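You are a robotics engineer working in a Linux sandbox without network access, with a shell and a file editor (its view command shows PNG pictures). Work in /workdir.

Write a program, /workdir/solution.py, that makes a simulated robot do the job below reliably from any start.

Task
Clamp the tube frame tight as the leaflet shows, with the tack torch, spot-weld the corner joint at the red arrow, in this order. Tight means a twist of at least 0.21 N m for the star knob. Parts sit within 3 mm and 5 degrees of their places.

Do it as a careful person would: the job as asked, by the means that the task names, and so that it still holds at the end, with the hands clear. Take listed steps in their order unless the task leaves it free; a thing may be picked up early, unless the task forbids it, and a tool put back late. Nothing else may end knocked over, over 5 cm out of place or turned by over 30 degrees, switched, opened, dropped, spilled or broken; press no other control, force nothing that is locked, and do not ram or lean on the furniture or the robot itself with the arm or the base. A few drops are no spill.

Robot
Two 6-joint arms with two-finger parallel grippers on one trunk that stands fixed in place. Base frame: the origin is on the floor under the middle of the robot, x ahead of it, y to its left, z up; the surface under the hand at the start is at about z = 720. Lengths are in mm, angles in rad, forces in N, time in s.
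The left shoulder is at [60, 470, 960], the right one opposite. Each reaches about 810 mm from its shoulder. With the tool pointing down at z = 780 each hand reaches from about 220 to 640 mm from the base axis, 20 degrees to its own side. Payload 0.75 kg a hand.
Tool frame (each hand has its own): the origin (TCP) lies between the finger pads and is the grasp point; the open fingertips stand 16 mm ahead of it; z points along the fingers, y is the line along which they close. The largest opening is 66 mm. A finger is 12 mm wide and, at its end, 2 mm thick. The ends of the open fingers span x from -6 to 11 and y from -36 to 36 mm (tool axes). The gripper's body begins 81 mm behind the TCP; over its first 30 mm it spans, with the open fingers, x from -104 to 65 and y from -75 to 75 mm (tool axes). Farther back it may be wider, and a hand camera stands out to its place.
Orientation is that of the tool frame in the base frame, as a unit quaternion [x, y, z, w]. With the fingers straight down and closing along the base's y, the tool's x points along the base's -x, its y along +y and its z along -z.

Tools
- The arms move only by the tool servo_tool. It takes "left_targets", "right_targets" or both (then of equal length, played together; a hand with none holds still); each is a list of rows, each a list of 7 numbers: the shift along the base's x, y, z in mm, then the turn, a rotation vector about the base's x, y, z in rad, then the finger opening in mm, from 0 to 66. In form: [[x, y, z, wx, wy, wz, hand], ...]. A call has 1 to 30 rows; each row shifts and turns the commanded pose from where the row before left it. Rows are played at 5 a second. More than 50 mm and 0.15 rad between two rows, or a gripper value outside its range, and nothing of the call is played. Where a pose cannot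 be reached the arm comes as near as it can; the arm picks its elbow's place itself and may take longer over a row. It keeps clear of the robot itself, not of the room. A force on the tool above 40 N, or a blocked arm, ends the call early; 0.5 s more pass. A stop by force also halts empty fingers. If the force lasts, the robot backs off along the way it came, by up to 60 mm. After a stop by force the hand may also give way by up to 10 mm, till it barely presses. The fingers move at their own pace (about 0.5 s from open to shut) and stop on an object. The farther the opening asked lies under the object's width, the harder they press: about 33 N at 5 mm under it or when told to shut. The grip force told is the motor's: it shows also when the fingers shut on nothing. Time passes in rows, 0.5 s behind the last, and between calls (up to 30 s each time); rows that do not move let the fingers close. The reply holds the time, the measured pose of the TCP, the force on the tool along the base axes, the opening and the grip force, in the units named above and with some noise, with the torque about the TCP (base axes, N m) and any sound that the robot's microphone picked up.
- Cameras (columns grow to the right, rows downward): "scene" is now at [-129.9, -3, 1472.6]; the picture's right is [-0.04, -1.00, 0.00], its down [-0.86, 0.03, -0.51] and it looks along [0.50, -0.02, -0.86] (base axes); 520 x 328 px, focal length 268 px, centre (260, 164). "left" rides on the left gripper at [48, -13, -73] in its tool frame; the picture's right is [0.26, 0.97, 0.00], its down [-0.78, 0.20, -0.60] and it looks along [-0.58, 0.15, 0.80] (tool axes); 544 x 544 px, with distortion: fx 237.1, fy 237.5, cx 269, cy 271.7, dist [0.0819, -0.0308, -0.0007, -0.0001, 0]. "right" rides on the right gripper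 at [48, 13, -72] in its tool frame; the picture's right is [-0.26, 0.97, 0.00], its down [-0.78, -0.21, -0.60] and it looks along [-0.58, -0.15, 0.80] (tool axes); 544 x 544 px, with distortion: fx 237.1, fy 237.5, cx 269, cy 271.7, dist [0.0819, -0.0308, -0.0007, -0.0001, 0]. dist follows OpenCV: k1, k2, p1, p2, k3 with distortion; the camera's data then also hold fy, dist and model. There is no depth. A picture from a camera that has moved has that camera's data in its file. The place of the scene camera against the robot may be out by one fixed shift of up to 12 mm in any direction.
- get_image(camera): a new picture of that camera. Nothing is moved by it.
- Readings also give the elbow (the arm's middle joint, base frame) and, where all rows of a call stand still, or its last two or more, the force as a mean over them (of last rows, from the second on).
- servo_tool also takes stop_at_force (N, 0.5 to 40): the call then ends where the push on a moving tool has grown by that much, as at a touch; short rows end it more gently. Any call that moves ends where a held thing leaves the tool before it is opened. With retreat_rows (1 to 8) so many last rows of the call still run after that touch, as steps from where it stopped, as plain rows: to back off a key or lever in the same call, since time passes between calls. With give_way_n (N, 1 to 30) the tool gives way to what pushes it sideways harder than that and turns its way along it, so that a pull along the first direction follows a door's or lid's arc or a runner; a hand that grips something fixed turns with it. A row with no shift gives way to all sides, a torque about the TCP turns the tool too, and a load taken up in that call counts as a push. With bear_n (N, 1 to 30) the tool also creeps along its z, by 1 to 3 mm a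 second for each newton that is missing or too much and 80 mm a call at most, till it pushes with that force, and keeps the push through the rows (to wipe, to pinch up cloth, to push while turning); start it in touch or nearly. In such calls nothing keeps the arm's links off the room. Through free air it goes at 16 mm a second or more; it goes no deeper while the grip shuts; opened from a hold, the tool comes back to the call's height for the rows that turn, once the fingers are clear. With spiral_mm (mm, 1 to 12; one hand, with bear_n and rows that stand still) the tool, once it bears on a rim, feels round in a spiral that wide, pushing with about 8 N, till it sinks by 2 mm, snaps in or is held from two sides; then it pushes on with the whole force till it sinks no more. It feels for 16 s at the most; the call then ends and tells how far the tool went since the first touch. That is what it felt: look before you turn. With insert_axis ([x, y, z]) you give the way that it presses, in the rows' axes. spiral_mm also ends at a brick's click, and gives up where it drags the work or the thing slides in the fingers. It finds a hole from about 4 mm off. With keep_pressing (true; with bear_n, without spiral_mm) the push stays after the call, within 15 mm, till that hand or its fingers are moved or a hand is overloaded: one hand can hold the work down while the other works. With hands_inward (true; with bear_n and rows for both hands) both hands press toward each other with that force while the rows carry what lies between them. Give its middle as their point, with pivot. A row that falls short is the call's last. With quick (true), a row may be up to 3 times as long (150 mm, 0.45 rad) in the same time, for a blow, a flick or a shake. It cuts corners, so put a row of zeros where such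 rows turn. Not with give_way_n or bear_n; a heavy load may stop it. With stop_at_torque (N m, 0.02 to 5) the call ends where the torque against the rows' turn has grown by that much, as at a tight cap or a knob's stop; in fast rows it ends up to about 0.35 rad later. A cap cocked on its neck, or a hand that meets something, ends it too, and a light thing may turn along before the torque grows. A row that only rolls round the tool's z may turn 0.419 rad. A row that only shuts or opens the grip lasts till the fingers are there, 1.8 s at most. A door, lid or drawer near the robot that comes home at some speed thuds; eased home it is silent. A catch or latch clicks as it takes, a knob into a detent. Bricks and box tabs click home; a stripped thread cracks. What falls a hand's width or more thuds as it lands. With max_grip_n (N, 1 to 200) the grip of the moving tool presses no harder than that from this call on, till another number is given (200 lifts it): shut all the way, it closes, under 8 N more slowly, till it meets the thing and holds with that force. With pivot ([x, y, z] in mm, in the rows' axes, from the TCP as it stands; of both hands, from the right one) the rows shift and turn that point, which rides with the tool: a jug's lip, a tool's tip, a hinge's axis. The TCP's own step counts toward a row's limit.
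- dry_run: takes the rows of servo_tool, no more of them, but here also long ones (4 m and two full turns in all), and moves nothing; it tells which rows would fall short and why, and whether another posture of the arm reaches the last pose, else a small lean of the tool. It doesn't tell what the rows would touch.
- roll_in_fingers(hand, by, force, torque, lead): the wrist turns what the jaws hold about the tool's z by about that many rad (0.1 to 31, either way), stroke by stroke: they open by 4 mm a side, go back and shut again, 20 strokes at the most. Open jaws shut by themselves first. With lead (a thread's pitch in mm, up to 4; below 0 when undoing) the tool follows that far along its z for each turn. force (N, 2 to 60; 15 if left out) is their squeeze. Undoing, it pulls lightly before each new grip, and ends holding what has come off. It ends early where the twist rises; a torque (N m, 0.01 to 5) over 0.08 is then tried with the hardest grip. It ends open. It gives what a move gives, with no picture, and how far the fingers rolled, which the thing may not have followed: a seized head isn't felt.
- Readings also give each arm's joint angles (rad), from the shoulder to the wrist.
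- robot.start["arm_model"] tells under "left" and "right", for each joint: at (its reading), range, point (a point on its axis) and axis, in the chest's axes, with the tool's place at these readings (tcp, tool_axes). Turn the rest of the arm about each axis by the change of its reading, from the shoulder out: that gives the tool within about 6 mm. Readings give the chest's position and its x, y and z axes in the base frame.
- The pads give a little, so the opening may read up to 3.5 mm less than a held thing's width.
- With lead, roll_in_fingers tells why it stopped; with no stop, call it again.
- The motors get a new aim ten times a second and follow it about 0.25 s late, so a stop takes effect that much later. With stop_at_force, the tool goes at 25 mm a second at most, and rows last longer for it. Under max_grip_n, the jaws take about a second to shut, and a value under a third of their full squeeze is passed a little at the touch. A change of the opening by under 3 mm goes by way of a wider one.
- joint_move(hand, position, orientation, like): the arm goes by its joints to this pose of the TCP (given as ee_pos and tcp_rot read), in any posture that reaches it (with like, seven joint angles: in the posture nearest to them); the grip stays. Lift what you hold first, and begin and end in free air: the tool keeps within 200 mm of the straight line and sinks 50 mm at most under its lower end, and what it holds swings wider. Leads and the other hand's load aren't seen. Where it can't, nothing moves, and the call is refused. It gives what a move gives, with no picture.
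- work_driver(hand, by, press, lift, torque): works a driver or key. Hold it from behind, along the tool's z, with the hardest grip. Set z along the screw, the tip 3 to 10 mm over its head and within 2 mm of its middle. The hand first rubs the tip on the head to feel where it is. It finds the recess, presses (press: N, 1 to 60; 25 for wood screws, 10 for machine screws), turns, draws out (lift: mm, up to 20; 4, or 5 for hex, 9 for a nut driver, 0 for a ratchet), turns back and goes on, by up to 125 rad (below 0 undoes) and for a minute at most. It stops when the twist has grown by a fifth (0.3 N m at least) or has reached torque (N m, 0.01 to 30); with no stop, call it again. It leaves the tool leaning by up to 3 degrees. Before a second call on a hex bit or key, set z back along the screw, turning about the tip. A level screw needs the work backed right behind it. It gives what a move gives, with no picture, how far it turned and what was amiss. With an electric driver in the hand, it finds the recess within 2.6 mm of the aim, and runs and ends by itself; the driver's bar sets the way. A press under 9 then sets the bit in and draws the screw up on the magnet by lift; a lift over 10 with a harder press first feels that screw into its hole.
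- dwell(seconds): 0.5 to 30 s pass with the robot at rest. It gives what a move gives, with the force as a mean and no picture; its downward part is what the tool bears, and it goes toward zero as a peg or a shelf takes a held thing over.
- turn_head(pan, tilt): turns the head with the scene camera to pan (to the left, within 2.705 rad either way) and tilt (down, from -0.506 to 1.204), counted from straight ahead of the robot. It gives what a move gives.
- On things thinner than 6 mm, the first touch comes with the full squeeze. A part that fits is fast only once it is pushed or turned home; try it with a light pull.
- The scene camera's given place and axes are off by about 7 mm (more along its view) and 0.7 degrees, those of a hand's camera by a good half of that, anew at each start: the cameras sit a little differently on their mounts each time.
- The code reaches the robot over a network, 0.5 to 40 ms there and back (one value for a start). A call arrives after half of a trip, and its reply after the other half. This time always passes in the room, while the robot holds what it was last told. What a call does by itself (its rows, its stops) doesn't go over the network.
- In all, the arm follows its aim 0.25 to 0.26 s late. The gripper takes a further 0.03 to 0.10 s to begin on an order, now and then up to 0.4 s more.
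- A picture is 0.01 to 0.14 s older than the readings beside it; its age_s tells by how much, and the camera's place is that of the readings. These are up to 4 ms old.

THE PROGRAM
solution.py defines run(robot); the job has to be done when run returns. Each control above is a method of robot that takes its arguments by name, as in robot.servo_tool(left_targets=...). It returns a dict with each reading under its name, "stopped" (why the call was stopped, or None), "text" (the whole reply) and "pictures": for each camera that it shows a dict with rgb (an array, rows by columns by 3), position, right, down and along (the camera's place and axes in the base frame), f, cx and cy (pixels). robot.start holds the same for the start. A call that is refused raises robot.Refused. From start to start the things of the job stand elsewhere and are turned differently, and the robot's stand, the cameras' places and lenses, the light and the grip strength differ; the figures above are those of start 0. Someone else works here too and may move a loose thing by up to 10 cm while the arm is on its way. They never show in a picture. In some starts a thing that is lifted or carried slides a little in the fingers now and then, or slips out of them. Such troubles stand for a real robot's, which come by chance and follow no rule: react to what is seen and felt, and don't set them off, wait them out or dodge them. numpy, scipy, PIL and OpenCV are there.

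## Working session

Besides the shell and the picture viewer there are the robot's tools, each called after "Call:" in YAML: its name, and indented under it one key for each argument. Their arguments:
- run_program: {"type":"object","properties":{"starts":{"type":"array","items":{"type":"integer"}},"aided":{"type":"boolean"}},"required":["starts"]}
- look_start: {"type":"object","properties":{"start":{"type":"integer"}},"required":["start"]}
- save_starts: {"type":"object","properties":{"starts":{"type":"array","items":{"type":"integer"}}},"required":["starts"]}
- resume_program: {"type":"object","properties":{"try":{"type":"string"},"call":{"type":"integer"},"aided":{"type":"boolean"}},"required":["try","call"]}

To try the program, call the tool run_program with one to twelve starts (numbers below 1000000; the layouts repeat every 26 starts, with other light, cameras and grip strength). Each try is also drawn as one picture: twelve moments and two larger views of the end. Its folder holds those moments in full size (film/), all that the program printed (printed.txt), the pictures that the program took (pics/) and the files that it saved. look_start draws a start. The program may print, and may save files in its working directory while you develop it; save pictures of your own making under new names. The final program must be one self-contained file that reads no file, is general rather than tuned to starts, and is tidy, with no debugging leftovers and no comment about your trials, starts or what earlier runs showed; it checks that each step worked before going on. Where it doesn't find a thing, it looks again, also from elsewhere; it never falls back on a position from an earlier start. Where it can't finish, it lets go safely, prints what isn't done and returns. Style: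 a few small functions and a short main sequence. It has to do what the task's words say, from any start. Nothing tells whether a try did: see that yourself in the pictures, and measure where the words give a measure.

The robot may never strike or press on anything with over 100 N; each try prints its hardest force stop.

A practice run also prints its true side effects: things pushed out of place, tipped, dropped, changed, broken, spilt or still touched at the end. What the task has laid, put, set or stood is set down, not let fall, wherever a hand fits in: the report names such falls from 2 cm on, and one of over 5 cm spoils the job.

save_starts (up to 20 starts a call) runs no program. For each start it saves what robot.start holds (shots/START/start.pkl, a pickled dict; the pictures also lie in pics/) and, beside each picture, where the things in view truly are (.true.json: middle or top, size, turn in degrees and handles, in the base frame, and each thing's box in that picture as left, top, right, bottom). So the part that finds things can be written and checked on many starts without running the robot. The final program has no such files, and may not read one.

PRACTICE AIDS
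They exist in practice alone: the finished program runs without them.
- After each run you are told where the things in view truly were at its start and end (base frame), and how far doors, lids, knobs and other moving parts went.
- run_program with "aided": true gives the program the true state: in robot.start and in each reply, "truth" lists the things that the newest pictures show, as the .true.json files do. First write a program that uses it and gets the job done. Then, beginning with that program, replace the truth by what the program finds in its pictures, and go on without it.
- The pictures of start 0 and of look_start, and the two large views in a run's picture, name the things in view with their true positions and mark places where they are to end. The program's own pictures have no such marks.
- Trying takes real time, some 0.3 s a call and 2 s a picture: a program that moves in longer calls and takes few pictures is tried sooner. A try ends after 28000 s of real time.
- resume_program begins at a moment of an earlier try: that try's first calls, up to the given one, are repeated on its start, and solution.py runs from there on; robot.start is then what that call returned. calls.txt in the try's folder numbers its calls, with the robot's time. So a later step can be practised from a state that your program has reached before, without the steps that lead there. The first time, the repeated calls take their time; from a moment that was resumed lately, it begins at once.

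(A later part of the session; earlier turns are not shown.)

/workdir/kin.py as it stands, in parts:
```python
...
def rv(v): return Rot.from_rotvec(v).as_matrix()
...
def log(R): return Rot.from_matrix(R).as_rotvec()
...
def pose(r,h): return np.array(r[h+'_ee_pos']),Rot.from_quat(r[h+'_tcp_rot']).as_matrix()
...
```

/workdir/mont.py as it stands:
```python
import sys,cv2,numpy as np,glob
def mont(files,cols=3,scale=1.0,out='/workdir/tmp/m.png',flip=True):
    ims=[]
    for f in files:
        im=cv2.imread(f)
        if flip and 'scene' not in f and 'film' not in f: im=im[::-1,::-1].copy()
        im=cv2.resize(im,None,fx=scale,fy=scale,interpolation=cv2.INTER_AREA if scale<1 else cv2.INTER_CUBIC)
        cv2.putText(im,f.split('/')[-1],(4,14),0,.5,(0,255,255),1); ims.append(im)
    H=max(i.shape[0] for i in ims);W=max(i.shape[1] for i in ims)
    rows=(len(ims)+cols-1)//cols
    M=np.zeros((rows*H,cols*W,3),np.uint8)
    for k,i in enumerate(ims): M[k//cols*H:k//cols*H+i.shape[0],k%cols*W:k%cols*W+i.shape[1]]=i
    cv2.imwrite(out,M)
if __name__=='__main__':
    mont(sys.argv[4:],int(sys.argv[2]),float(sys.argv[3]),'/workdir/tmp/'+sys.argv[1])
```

View /workdir/tmp/a.png

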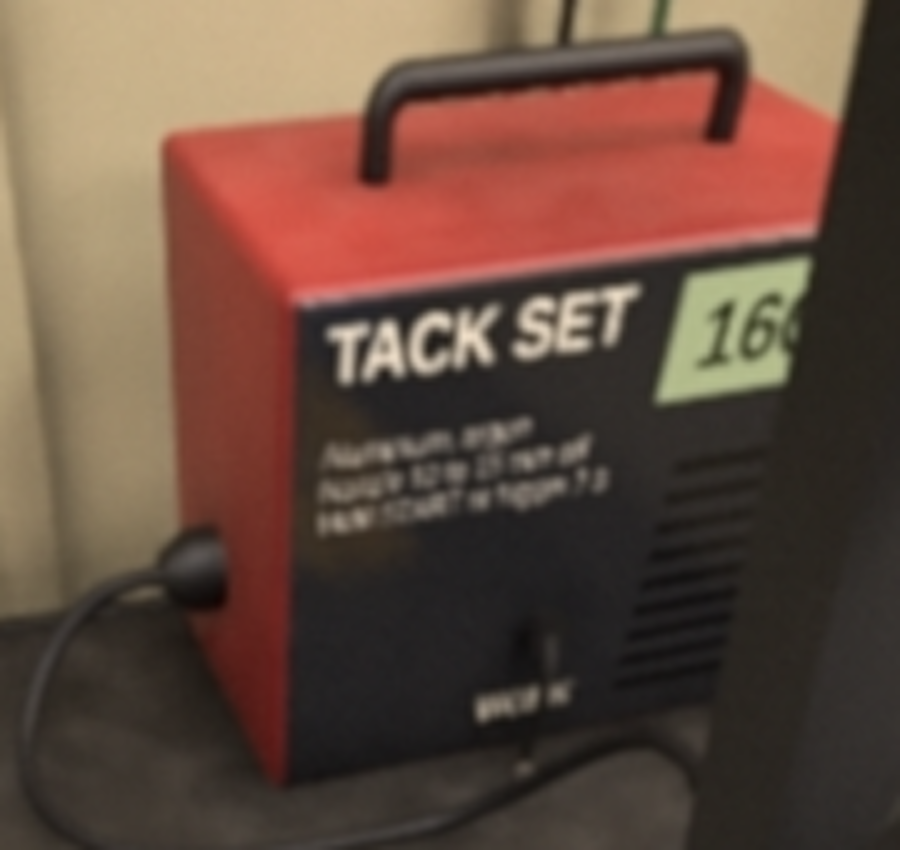

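View /workdir/tmp/b.png

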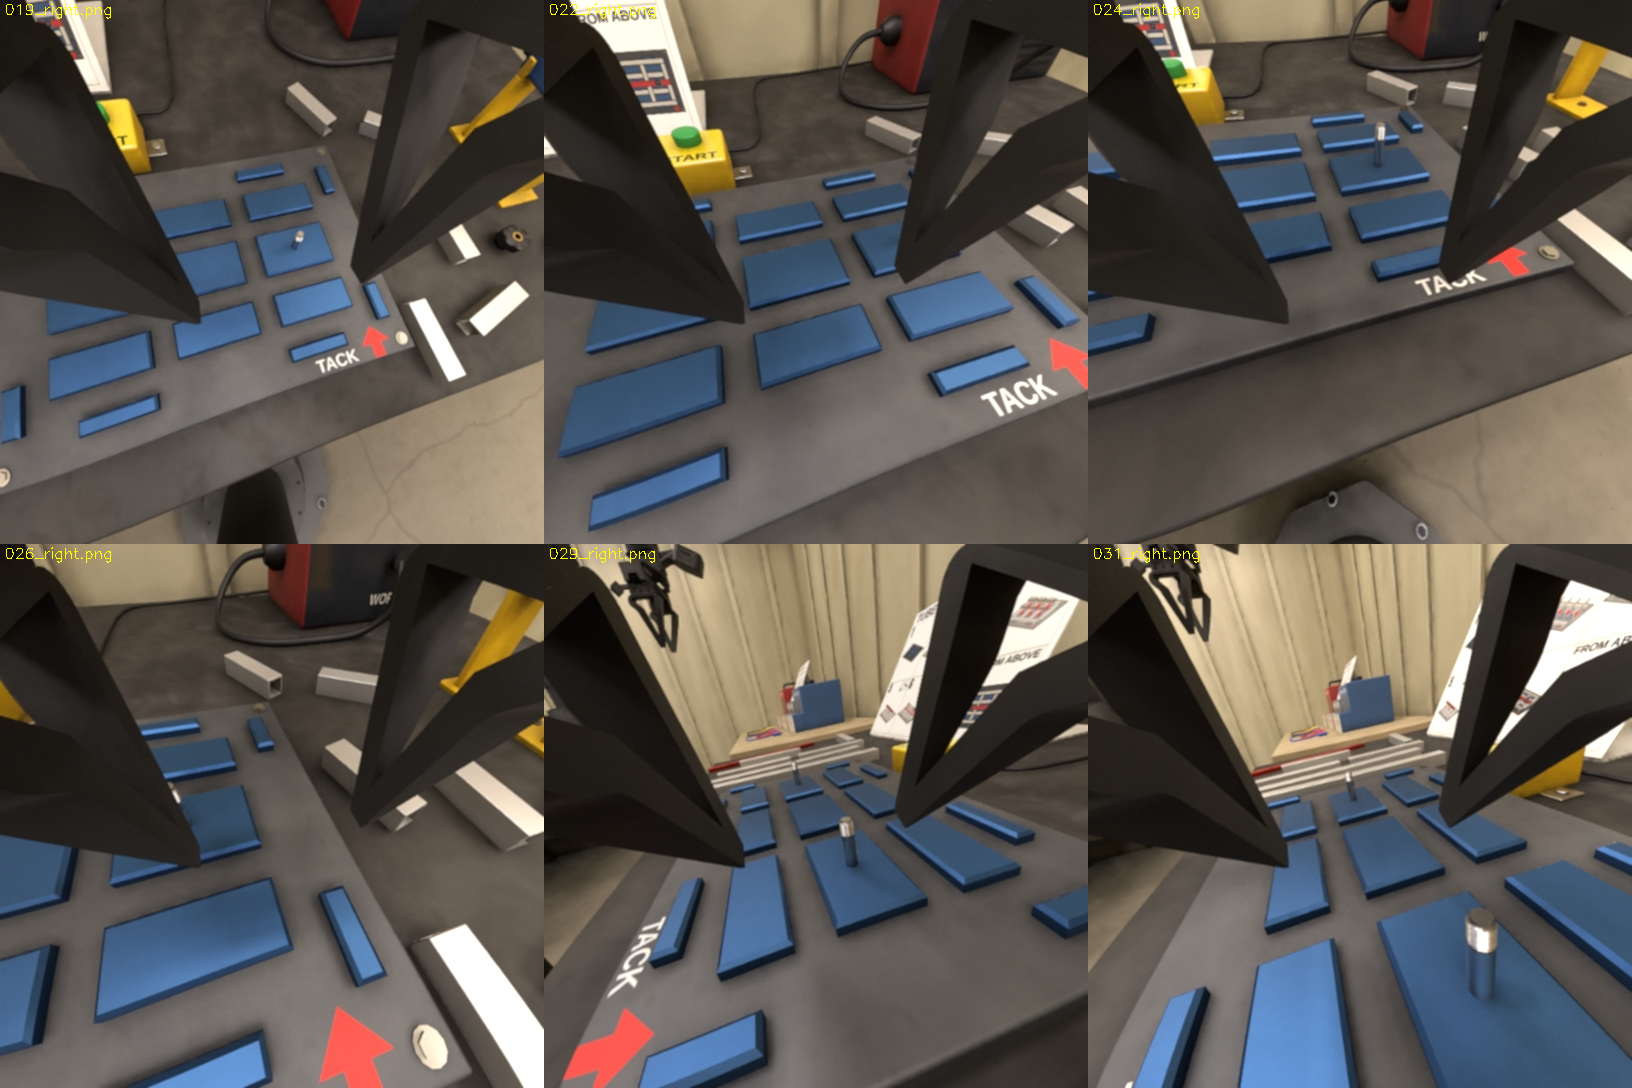

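View /workdir/tmp/c.png

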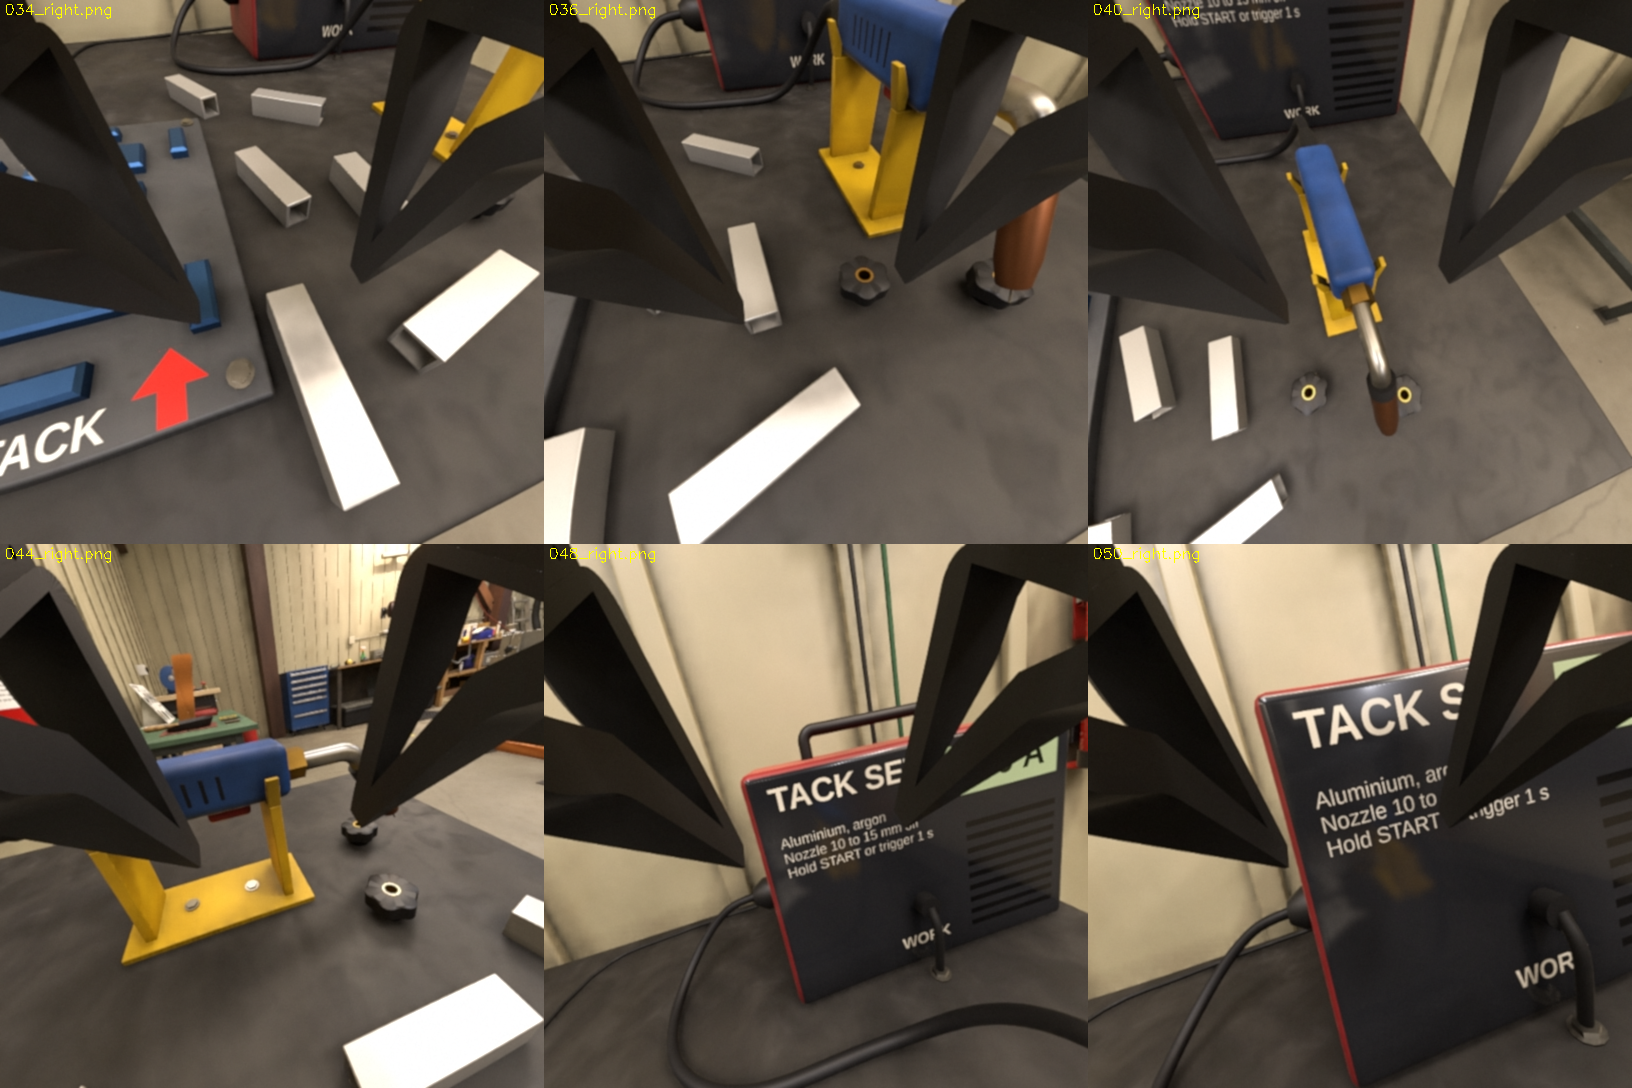

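```bash
cd /workdir; P=runs/005_start0/pics; python3 mont.py a.png 3 1 $(ls $P/*_left.png | tail -n +2)
```

```text
(no output)
```

View /workdir/tmp/a.png

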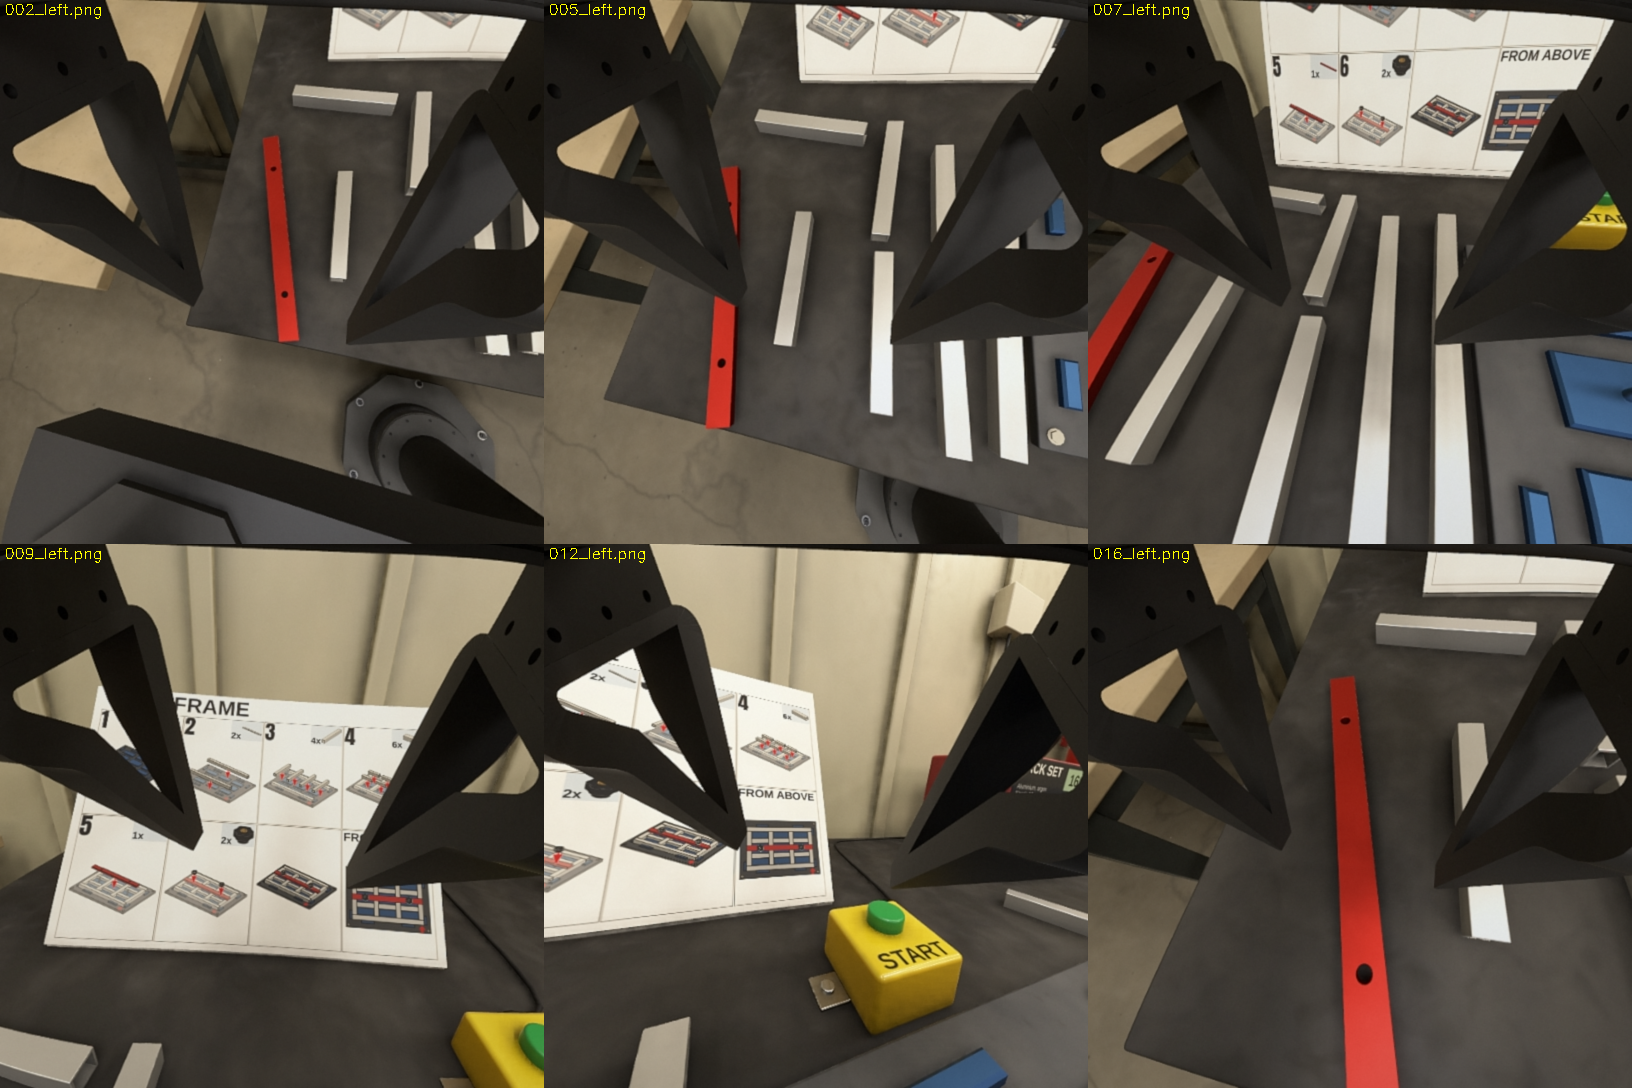

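```bash
cd /workdir; python3 -c "
import cv2,numpy as np
P='runs/005_start0/pics/'
def crop(f,x,y,w,h,s):
    im=cv2.imread(P+f)[::-1,::-1][y:y+h,x:x+w]
    return cv2.resize(im,None,fx=s,fy=s,interpolation=cv2.INTER_CUBIC)
a=crop('026_right.png',200,320,220,160,4); b=crop('031_right.png',240,320,220,160,4)
c=crop('036_right.png',150,210,220,160,4); d=crop('044_right.png',150,170,220,160,4)
cv2.imwrite('tmp/a.png',np.vstack([np.hstack([a,b]),np.hstack([c,d])]))
"
python3 -c "
from kin import *
import pickle
np.set_printoptions(precision=3,suppress=True,linewidth=200)
for i in range(0,26,3):
    s=pickle.load(open(f'shots/{i}/start.pkl','rb'))
    for h in ('left','right'):
        p,R=pose(s,h); c=s['pictures'][h]
        print(i,h,R.T@(c['position']-p),R.T@c['right'],R.T@c['along'],c['f'],c['fy'],c['cx'],c['cy'],c['dist'],c['rgb'].shape)
"
```

```text
0 left [ 48.576 -13.28  -71.85 ] [ 0.254  0.967 -0.001] [-0.576  0.153  0.803] 237.1 237.5 269.0 271.7 [ 0.082 -0.031 -0.001 -0.     0.   ] (544, 544, 3)
0 right [ 47.507  11.92  -71.713] [-0.258  0.966 -0.001] [-0.577 -0.153  0.802] 237.1 237.5 269.0 271.7 [ 0.082 -0.031 -0.001 -0.     0.   ] (544, 544, 3)
3 left [ 48.024 -13.014 -72.024] [ 0.258  0.966 -0.001] [-0.578  0.155  0.802] 237.1 237.5 269.0 271.7 [ 0.082 -0.031 -0.001 -0.     0.   ] (544, 544, 3)
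3 right [ 46.696  12.971 -70.3  ] [-0.255  0.967 -0.002] [-0.579 -0.151  0.801] 237.1 237.5 269.0 271.7 [ 0.082 -0.031 -0.001 -0.     0.   ] (544, 544, 3)
6 left [ 48.357 -12.184 -71.937] [0.254 0.967 0.   ] [-0.577  0.152  0.803] 237.1 237.5 269.0 271.7 [ 0.082 -0.031 -0.001 -0.     0.   ] (544, 544, 3)
6 right [ 49.376  13.566 -71.687] [-0.258  0.966  0.001] [-0.576 -0.155  0.803] 237.1 237.5 269.0 271.7 [ 0.082 -0.031 -0.001 -0.     0.   ] (544, 544, 3)
9 left [ 48.297 -12.384 -72.1  ] [0.256 0.967 0.002] [-0.576  0.151  0.804] 237.1 237.5 269.0 271.7 [ 0.082 -0.031 -0.001 -0.     0.   ] (544, 544, 3)
9 right [ 49.15   12.921 -71.914] [-0.258  0.966  0.002] [-0.576 -0.155  0.803] 237.1 237.5 269.0 271.7 [ 0.082 -0.031 -0.001 -0.     0.   ] (544, 544, 3)
12 left [ 48.049 -12.633 -71.774] [ 0.258  0.966 -0.001] [-0.577  0.155  0.802] 237.1 237.5 269.0 271.7 [ 0.082 -0.031 -0.001 -0.     0.   ] (544, 544, 3)
12 right [ 49.218  13.182 -71.647] [-0.255  0.967 -0.002] [-0.579 -0.15   0.802] 237.1 237.5 269.0 271.7 [ 0.082 -0.031 -0.001 -0.     0.   ] (544, 544, 3)
15 left [ 48.078 -12.477 -72.146] [ 0.255  0.967 -0.   ] [-0.577  0.152  0.802] 237.1 237.5 269.0 271.7 [ 0.082 -0.031 -0.001 -0.     0.   ] (544, 544, 3)
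15 right [ 48.651  13.818 -72.225] [-0.257  0.966  0.   ] [-0.577 -0.154  0.802] 237.1 237.5 269.0 271.7 [ 0.082 -0.031 -0.001 -0.     0.   ] (544, 544, 3)
18 left [ 47.932 -13.081 -71.848] [0.256 0.967 0.   ] [-0.576  0.152  0.803] 237.1 237.5 269.0 271.7 [ 0.082 -0.031 -0.001 -0.     0.   ] (544, 544, 3)
18 right [ 47.75   13.207 -71.873] [-0.257  0.967  0.   ] [-0.576 -0.153  0.803] 237.1 237.5 269.0 271.7 [ 0.082 -0.031 -0.001 -0.     0.   ] (544, 544, 3)
21 left [ 51.317 -13.266 -69.458] [ 0.257  0.966 -0.   ] [-0.576  0.153  0.803] 237.1 237.5 269.0 271.7 [ 0.082 -0.031 -0.001 -0.     0.   ] (544, 544, 3)
21 right [ 48.545  14.166 -71.6  ] [-0.256  0.967  0.   ] [-0.574 -0.152  0.804] 237.1 237.5 269.0 271.7 [ 0.082 -0.031 -0.001 -0.     0.   ] (544, 544, 3)
24 left [ 48.075 -12.181 -71.743] [ 0.255  0.967 -0.   ] [-0.577  0.152  0.802] 237.1 237.5 269.0 271.7 [ 0.082 -0.031 -0.001 -0.     0.   ] (544, 544, 3)
24 right [ 49.075  13.725 -71.722] [-0.255  0.967  0.001] [-0.579 -0.153  0.801] 237.1 237.5 269.0 271.7 [ 0.082 -0.031 -0.001 -0.     0.   ] (544, 544, 3)
```

View /workdir/tmp/a.png

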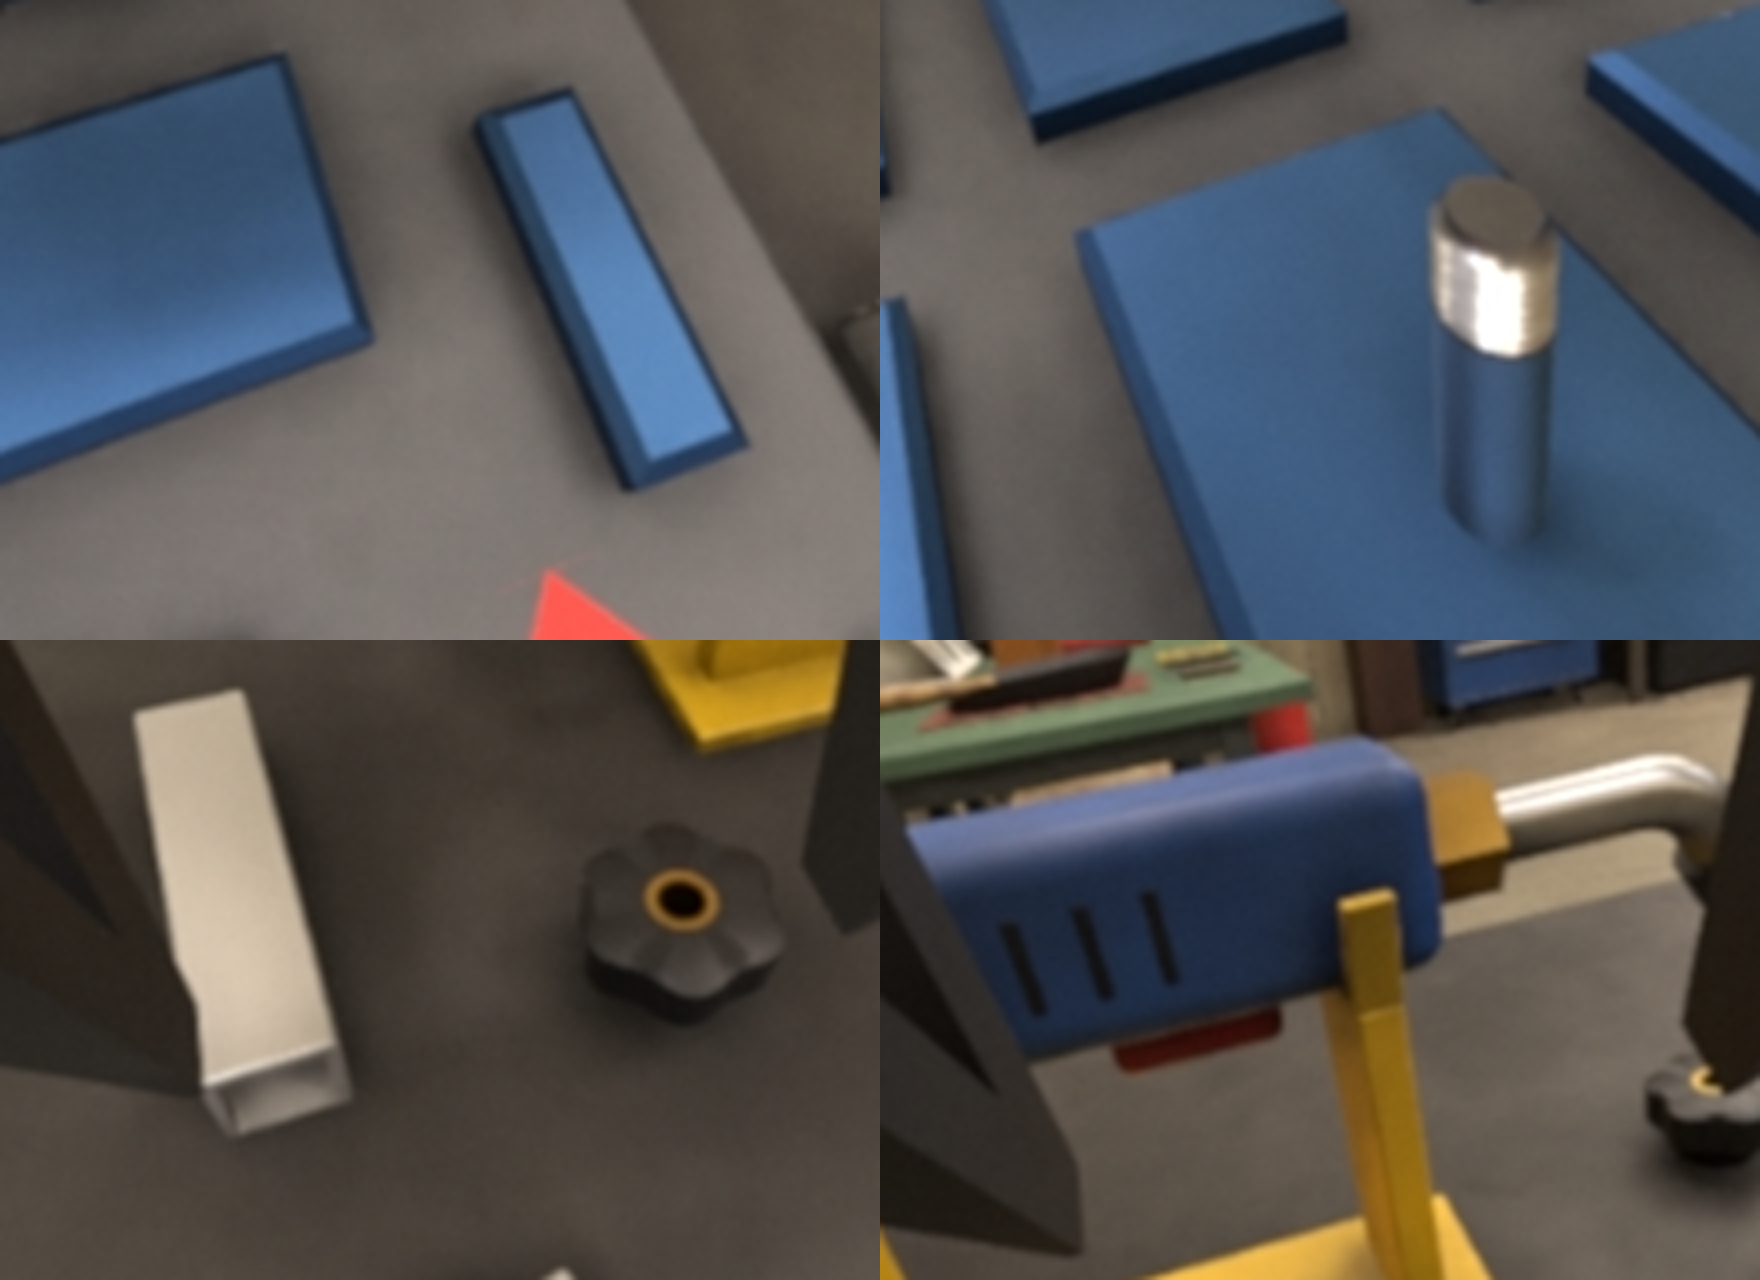

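```bash
cd /workdir; cat > vis.py <<'EOF'
from kin import *
import cv2
from scipy.ndimage import map_coordinates
def T(R=np.eye(3),p=(0,0,0)):
    M=np.eye(4);M[:3,:3]=R;M[:3,3]=p;return M
def inv(M): return T(M[:3,:3].T,-M[:3,:3].T@M[:3,3])
def app(M,X): return np.asarray(X)@M[:3,:3].T+M[:3,3]
def ex(v): return T(rv(v[3:]),v[:3])
def lg(M): return np.r_[M[:3,3],log(M[:3,:3])]
class Pic:
    def __init__(s,c):
        s.rgb=c['rgb']; s.img=c['rgb'].astype(np.float32)
        s.T=T(Rot.from_matrix(np.array([c['right'],c['down'],c['along']]).T).as_matrix(),c['position'])
        s.f=np.array([c['f'],c.get('fy',c['f'])]); s.c=np.array([c['cx'],c['cy']]); s.d=np.array(c.get('dist',np.zeros(5)))
    def dist(s,xy):
        x,y=xy[...,0],xy[...,1]; r2=np.minimum(x*x+y*y,3.); k1,k2,p1,p2,k3=s.d
        g=1+r2*(k1+r2*(k2+r2*k3))
        return np.stack([x*g+2*p1*x*y+p2*(r2+2*x*x),y*g+p1*(r2+2*y*y)+2*p2*x*y],-1)
    def px(s,Xc): return s.dist(Xc[...,:2]/np.maximum(Xc[...,2:],1e-3))*s.f+s.c
    def proj(s,X,Tc=None): return s.px(app(inv(s.T if Tc is None else Tc),X))
    def ray(s,uv):
        d=(np.asarray(uv,float)-s.c)/s.f; xy=d.copy()
        for _ in range(12): xy=xy+d-s.dist(xy)
        return np.concatenate([xy,np.ones_like(xy[...,:1])],-1)
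    def hit(s,uv,z,Tc=None):
        Tc=s.T if Tc is None else Tc
        d=s.ray(uv)@Tc[:3,:3].T; return Tc[:3,3]+d*((z-Tc[2,3])/d[...,2:])
    def sample(s,uv,img=None):
        img=s.img if img is None else img
        u=np.asarray(uv,np.float32); sh=u.shape[:-1]
        if img.ndim==2: return map_coordinates(img,[u[...,1],u[...,0]],order=1,mode='nearest')
        return np.stack([map_coordinates(img[...,k],[u[...,1],u[...,0]],order=1,mode='nearest') for k in range(3)],-1)
    def top(s,x0,x1,y0,y1,z,res=1.,Tc=None):
        X,Y=np.meshgrid(np.arange(x1,x0,-res),np.arange(y1,y0,-res),indexing='ij')
        uv=s.proj(np.stack([X,Y,X*0+z],-1),Tc).astype(np.float32)
        return cv2.remap(s.rgb,uv[...,0],uv[...,1],cv2.INTER_CUBIC)
def save(f,im): cv2.imwrite(f,np.ascontiguousarray(im[...,::-1]))
EOF
python3 -c "
from vis import *
import pickle
L=pickle.load(open('runs/004_start0/log.pkl','rb'))
p=Pic(L[2][3]['pictures']['scene'])
a=p.top(300,750,-290,170,738,.5)
s=pickle.load(open('shots/0/start.pkl','rb'))
p=Pic(s['pictures']['right'])
b=p.top(300,750,-290,170,738,.5)
im=np.hstack([a,b]).copy()
save('tmp/a.png',im)
"
```

```text
(no output)
```

View /workdir/tmp/a.png

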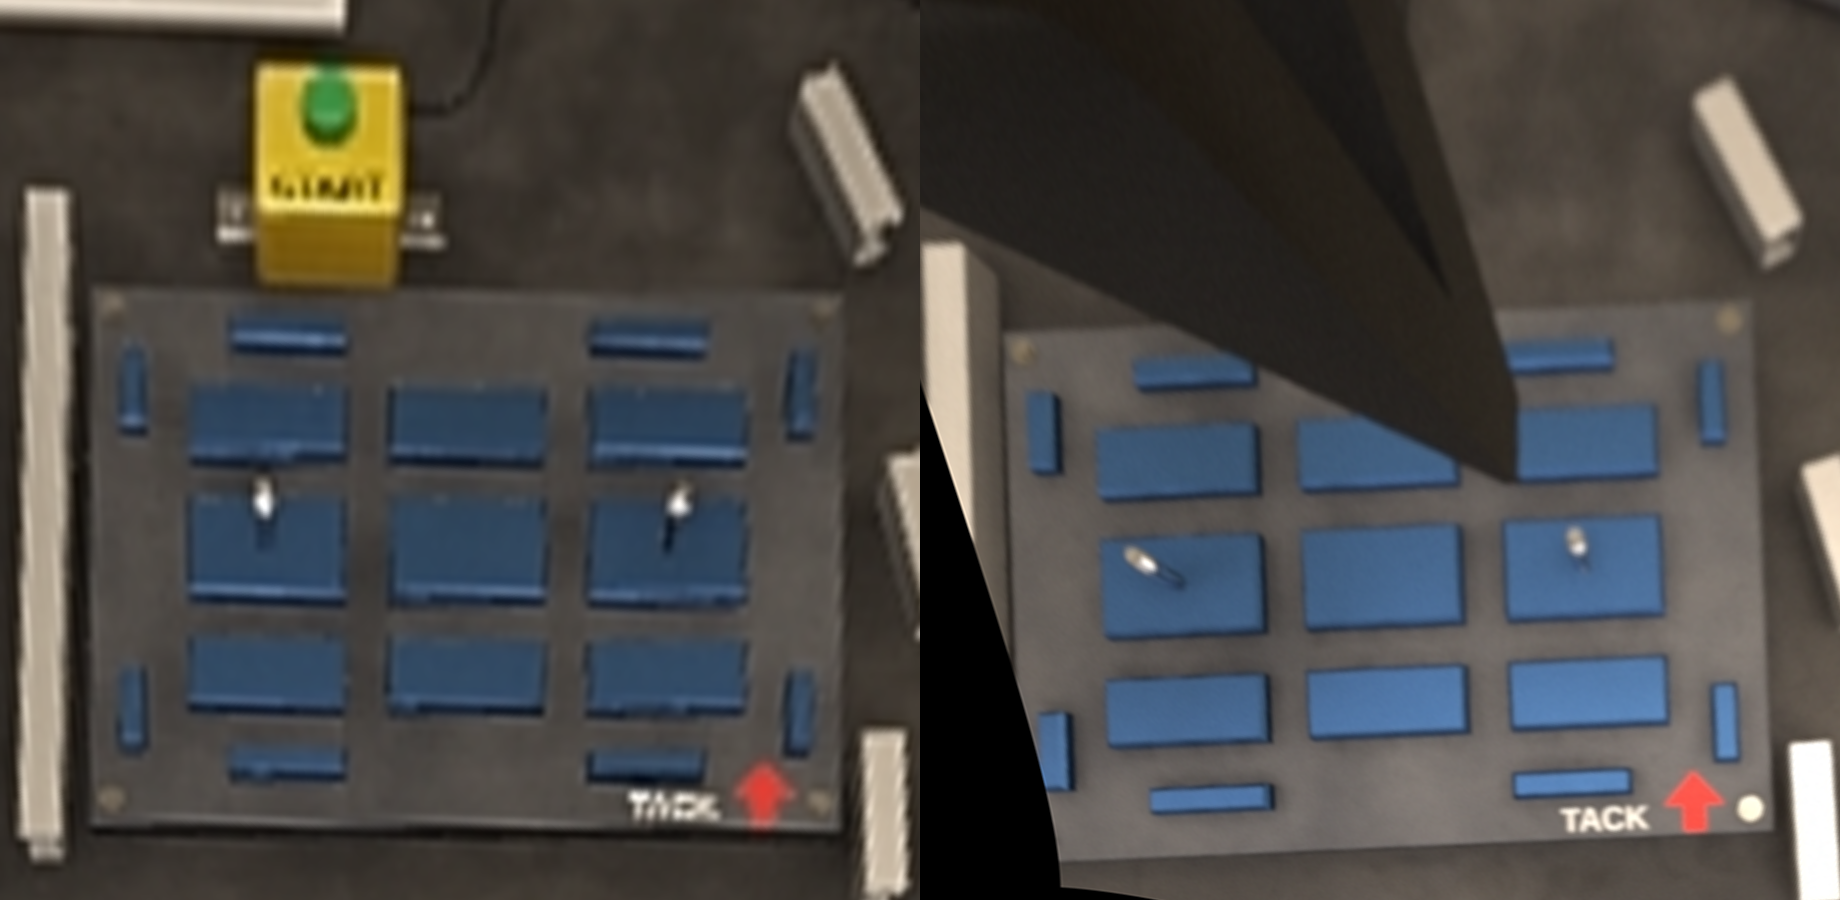

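```bash
cd /workdir; cat > jigfit.py <<'EOF'
from vis import *
from scipy.optimize import least_squares
from scipy.spatial import ConvexHull
import pickle
np.set_printoptions(precision=2,suppress=True,linewidth=200)
P0=dict(a0=45.5,a1=79.5,m=24.5,c0=39.5,c1=60.5,c2=139.5,o0=100.5,o1=112.5,oy0=60,oy1=120,e0=160.5,e1=172.5,ex0=60,ex1=100,h=7,hc=4.5,ch=2.5)
def rects(p):
    R=[]
    for x in ((-p['a1'],-p['a0']),(-p['m'],p['m']),(p['a0'],p['a1'])):
        for y in ((-p['c2'],-p['c1']),(-p['c0'],p['c0']),(p['c1'],p['c2'])): R.append(x+y)
    for sx in (-1,1):
        for sy in (-1,1):
            R.append(tuple(sorted((sx*p['o0'],sx*p['o1'])))+tuple(sorted((sy*p['oy0'],sy*p['oy1']))))
            R.append(tuple(sorted((sx*p['ex0'],sx*p['ex1'])))+tuple(sorted((sy*p['e0'],sy*p['e1']))))
    return R
def verts(p):
    V=[]
    for x0,x1,y0,y1 in rects(p):
        v=[]
        for z,c in ((0,0),(p['hc'],0),(p['h'],p['ch'])):
            v+=[(x0+c,y0+c,z),(x1-c,y0+c,z),(x1-c,y1-c,z),(x0+c,y1-c,z)]
        V.append(v)
    return np.array(V,float)
def blue(pic):
    im=cv2.GaussianBlur(pic.img,(0,0),.6)
    return (im[...,2]-im[...,0])/(im[...,2]+im[...,0]+12)
def measure(pic,Tc,V,rng):
    B=blue(pic); out=[]; Ti=inv(Tc); H,W=B.shape
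    for b,v in enumerate(V):
        vc=app(Ti,v)
        if vc[:,2].min()<20: continue
        xy=vc[:,:2]/vc[:,2:]
        hv=ConvexHull(xy).vertices
        for i,j in zip(hv,np.roll(hv,-1)):
            L=np.linalg.norm(xy[i]-xy[j])*pic.f[0]
            if L<8 or np.linalg.norm(v[i]-v[j])<6: continue
            n=int(min(L/5,12))+1; t=(np.arange(n)+.5)/n*.8+.1
            X=vc[i]+t[:,None]*(vc[j]-vc[i]); u=pic.px(X); d=pic.px(X+.001*(vc[j]-vc[i]))-u; d/=np.linalg.norm(d,axis=1)[:,None]
            N=np.c_[d[:,1],-d[:,0]]
            s=np.arange(-rng-2,rng+2.01,.25)
            U=u[:,None]+s[:,None]*N[:,None]
            pr=pic.sample(U,B); col=pic.sample(U)
            for k in range(n):
                if not(3<u[k,0]<W-4 and 3<u[k,1]<H-4) or np.abs(X[k,:2]/X[k,2]).max()>1.2: continue
                g=pr[k,:-16]-pr[k,16:]; m=np.argmax(g)+8
                if g.max()<.2 or pr[k,m-8]<.15 or pr[k,m+8]>.05: continue
                o=col[k,m+8]
                if o.mean()<45: continue
                r=col[k,m-8:m+9,0]; lo=r.min(); hi=r[-1]
                if hi-lo<15: continue
                a=np.argmin(r); rr=r[a:]; q=np.argmax(rr>(lo+hi)/2)
                e=s[m-8+a+q-1]+.25*((lo+hi)/2-rr[q-1])/(rr[q]-rr[q-1])
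                out.append((b,i,j,t[k],*(u[k]+e*N[k]),*N[k]))
    return np.array(out)
def resid(pic,Tc,V,M,bias=0):
    b,i,j=M[:,:3].astype(int).T; X=V[b,i]+M[:,3:4]*(V[b,j]-V[b,i])
    return ((pic.proj(X,Tc)-M[:,4:6])*M[:,6:8]).sum(1)+bias
def coarse(pic,Tc,V):
    B=blue(pic)>.15
    S=cv2.GaussianBlur(np.where(B,1.,np.where(pic.img.mean(2)<45,0,-1.)).astype(np.float32),(0,0),3)
    g=np.stack(np.meshgrid(np.arange(-130,131,5.),np.arange(-185,186,5.)),-1).reshape(-1,2)
    ins=np.zeros(len(g),bool)
    for x0,x1,y0,y1 in rects(P0): ins|=(g[:,0]>x0)&(g[:,0]<x1)&(g[:,1]>y0)&(g[:,1]<y1)
    X=np.c_[g,np.full(len(g),5.)]; w=np.where(ins,1,-1.)
    def score(Tk):
        Xc=app(inv(Tk),X);u=pic.px(Xc); ok=(Xc[:,2]>20)&(u>0).all(1)&(u<543).all(1)
        return (pic.sample(u[ok],S)*w[ok]).sum()
    rs=np.random.default_rng(0); best=None
    for rep in range(4):
        mu=np.zeros(6); sd=np.array([8,8,8,.05,.05,.05])
        for it in range(12):
            c=mu+sd*rs.standard_normal((80,6)); sc=np.array([score(Tc@ex(v)) for v in c]); e=c[np.argsort(-sc)[:12]]
            mu=e.mean(0); sd=.7*e.std(0)+.3*sd
        v=score(Tc@ex(mu))
        if best is None or v>best[0]: best=(v,mu)
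    return Tc@ex(best[1])
def track(pic,Tc,V,rs=(10,6,3,2)):
    for r in rs:
        M=measure(pic,Tc,V,r)
        if len(M)<20: return None,None
        x=least_squares(lambda x:resid(pic,Tc@ex(x),V,M),np.zeros(6),loss='cauchy',f_scale=r/5,x_scale=[1,1,1,.01,.01,.01]).x
        Tc=Tc@ex(x)
    return Tc,M
if __name__=='__main__':
    L=pickle.load(open('runs/005_start0/log.pkl','rb'))
    J=T(p=[465,-60,730]); V=verts(P0); D=[]
    for k in (8,9,10,11,12,13,14):
        h,p,R,r,im=L[k]; pic=Pic(im['pictures'][h]); T0=inv(J)@pic.T
        Tc,M=track(pic,coarse(pic,T0,V),V)
        if Tc is None: continue
        e=resid(pic,Tc,V,M); print(k,len(M),np.median(abs(e)),Tc[:3,3]-T0[:3,3],np.degrees(log(Tc[:3,:3]@T0[:3,:3].T)))
        if np.median(abs(e))<.6: D.append([pic,Tc,M])
    keys=[k for k in P0]; p=dict(P0)
    for it in range(3):
        def f(x):
            q=dict(zip(keys,x[:len(keys)])); V=verts(q)
            return np.concatenate([resid(d[0],d[1]@ex(x[len(keys)+1+6*i:][:6]),V,d[2],x[len(keys)]) for i,d in enumerate(D)]+[[100*(q['c1']+q['c2']-200)]])
        s=least_squares(f,np.r_[[p[k] for k in keys],0,np.zeros(6*len(D))],loss='cauchy',f_scale=.3,x_scale='jac')
        p=dict(zip(keys,s.x)); print({k:round(float(v),2) for k,v in p.items()},s.x[len(keys)],np.median(abs(s.fun)))
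        for i,d in enumerate(D): d[1]=d[1]@ex(s.x[len(keys)+1+6*i:][:6]); d[2]=measure(d[0],d[1],verts(p),2)
    pickle.dump([(d[0],d[1]) for d in D],open('tmp/jigviews.pkl','wb'))
EOF
time python3 jigfit.py
```

```text
8 416 0.6416172213958418 [-6.06  4.82 -7.98] [-0.11 -0.42 -2.39]
9 427 0.5372762688277799 [-4.26  6.63 -8.5 ] [ 0.31 -0.42 -2.41]
10 209 0.3889925623732092 [-3.65  6.28 -8.3 ] [ 0.33 -0.37 -2.31]
11 230 0.38738091293533833 [-3.8   6.2  -6.61] [ 0.29  0.08 -2.12]
12 303 0.45776747034475496 [-6.07  0.53 -8.23] [-0.4   1.4  -1.85]
13 285 0.5116532883523202 [-6.48 -0.29 -9.29] [-0.12  1.23 -1.99]
{'a0': 45.3, 'a1': 79.54, 'm': 24.59, 'c0': 39.71, 'c1': 60.39, 'c2': 139.61, 'o0': 100.33, 'o1': 113.43, 'oy0': 60.46, 'oy1': 119.67, 'e0': 160.4, 'e1': 173.61, 'ex0': 60.35, 'ex1': 99.47, 'h': 7.15, 'hc': 5.73, 'ch': 1.69} 0.07025787143098845 0.11493707424725215
{'a0': 45.27, 'a1': 79.54, 'm': 24.59, 'c0': 39.72, 'c1': 60.38, 'c2': 139.62, 'o0': 100.31, 'o1': 113.45, 'oy0': 60.49, 'oy1': 119.7, 'e0': 160.39, 'e1': 173.64, 'ex0': 60.22, 'ex1': 99.41, 'h': 7.15, 'hc': 5.74, 'ch': 1.66} 0.03893238906101368 0.11990788643271243
{'a0': 45.28, 'a1': 79.55, 'm': 24.59, 'c0': 39.71, 'c1': 60.38, 'c2': 139.62, 'o0': 100.31, 'o1': 113.46, 'oy0': 60.49, 'oy1': 119.7, 'e0': 160.39, 'e1': 173.63, 'ex0': 60.3, 'ex1': 99.4, 'h': 7.15, 'hc': 5.74, 'ch': 1.66} 0.04073680253208539 0.11936007728606482
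real	0m11.146s
user	0m12.141s
sys	0m0.140s
```

```bash
cd /workdir; cat > tmp/ov.py <<'EOF'
import sys; sys.path.insert(0,'/workdir')
from jigfit import *
D=pickle.load(open('tmp/jigviews.pkl','rb'))
p=dict(a0=45.35,a1=79.6,m=24.6,c0=39.65,c1=60.35,c2=139.65,o0=100.35,o1=113.45,oy0=60.4,oy1=119.6,e0=160.35,e1=173.5,ex0=60.3,ex1=99.5,h=8,hc=5.5,ch=2.5)
V=verts(p); out=[]
for k,(x,y) in ((3,(120,40)),(5,(60,30)),(4,(250,80)),(2,(170,200))):
    pic,Tc=D[k]; s=4
    im=cv2.resize(pic.rgb,None,fx=s,fy=s,interpolation=cv2.INTER_CUBIC)
    for v in V:
        for u in pic.proj(v,Tc): cv2.circle(im,tuple(np.round((u+.5)*s-.5).astype(int)),2,(255,255,0),-1)
    for X in ([0,100,42],[0,-100,42],[0,100,8],[0,-100,8],[135,190,0],[135,-190,0],[-135,190,0],[-135,-190,0],[-135,-190,-10],[-100,-150,0]):
        cv2.circle(im,tuple(np.round((pic.proj(np.array(X),Tc)+.5)*s-.5).astype(int)),3,(0,255,0),-1)
    out.append(im[y*s:(y+170)*s,x*s:(x+220)*s][::-1,::-1])
save('tmp/a.png',np.vstack([np.hstack(out[:2]),np.hstack(out[2:])]))
EOF
python3 tmp/ov.py
```

```text
Traceback (most recent call last):
  File "/workdir/tmp/ov.py", line 7, in <module>
    pic,Tc=D[k]; s=4
           ~^^^
IndexError: list index out of range
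```

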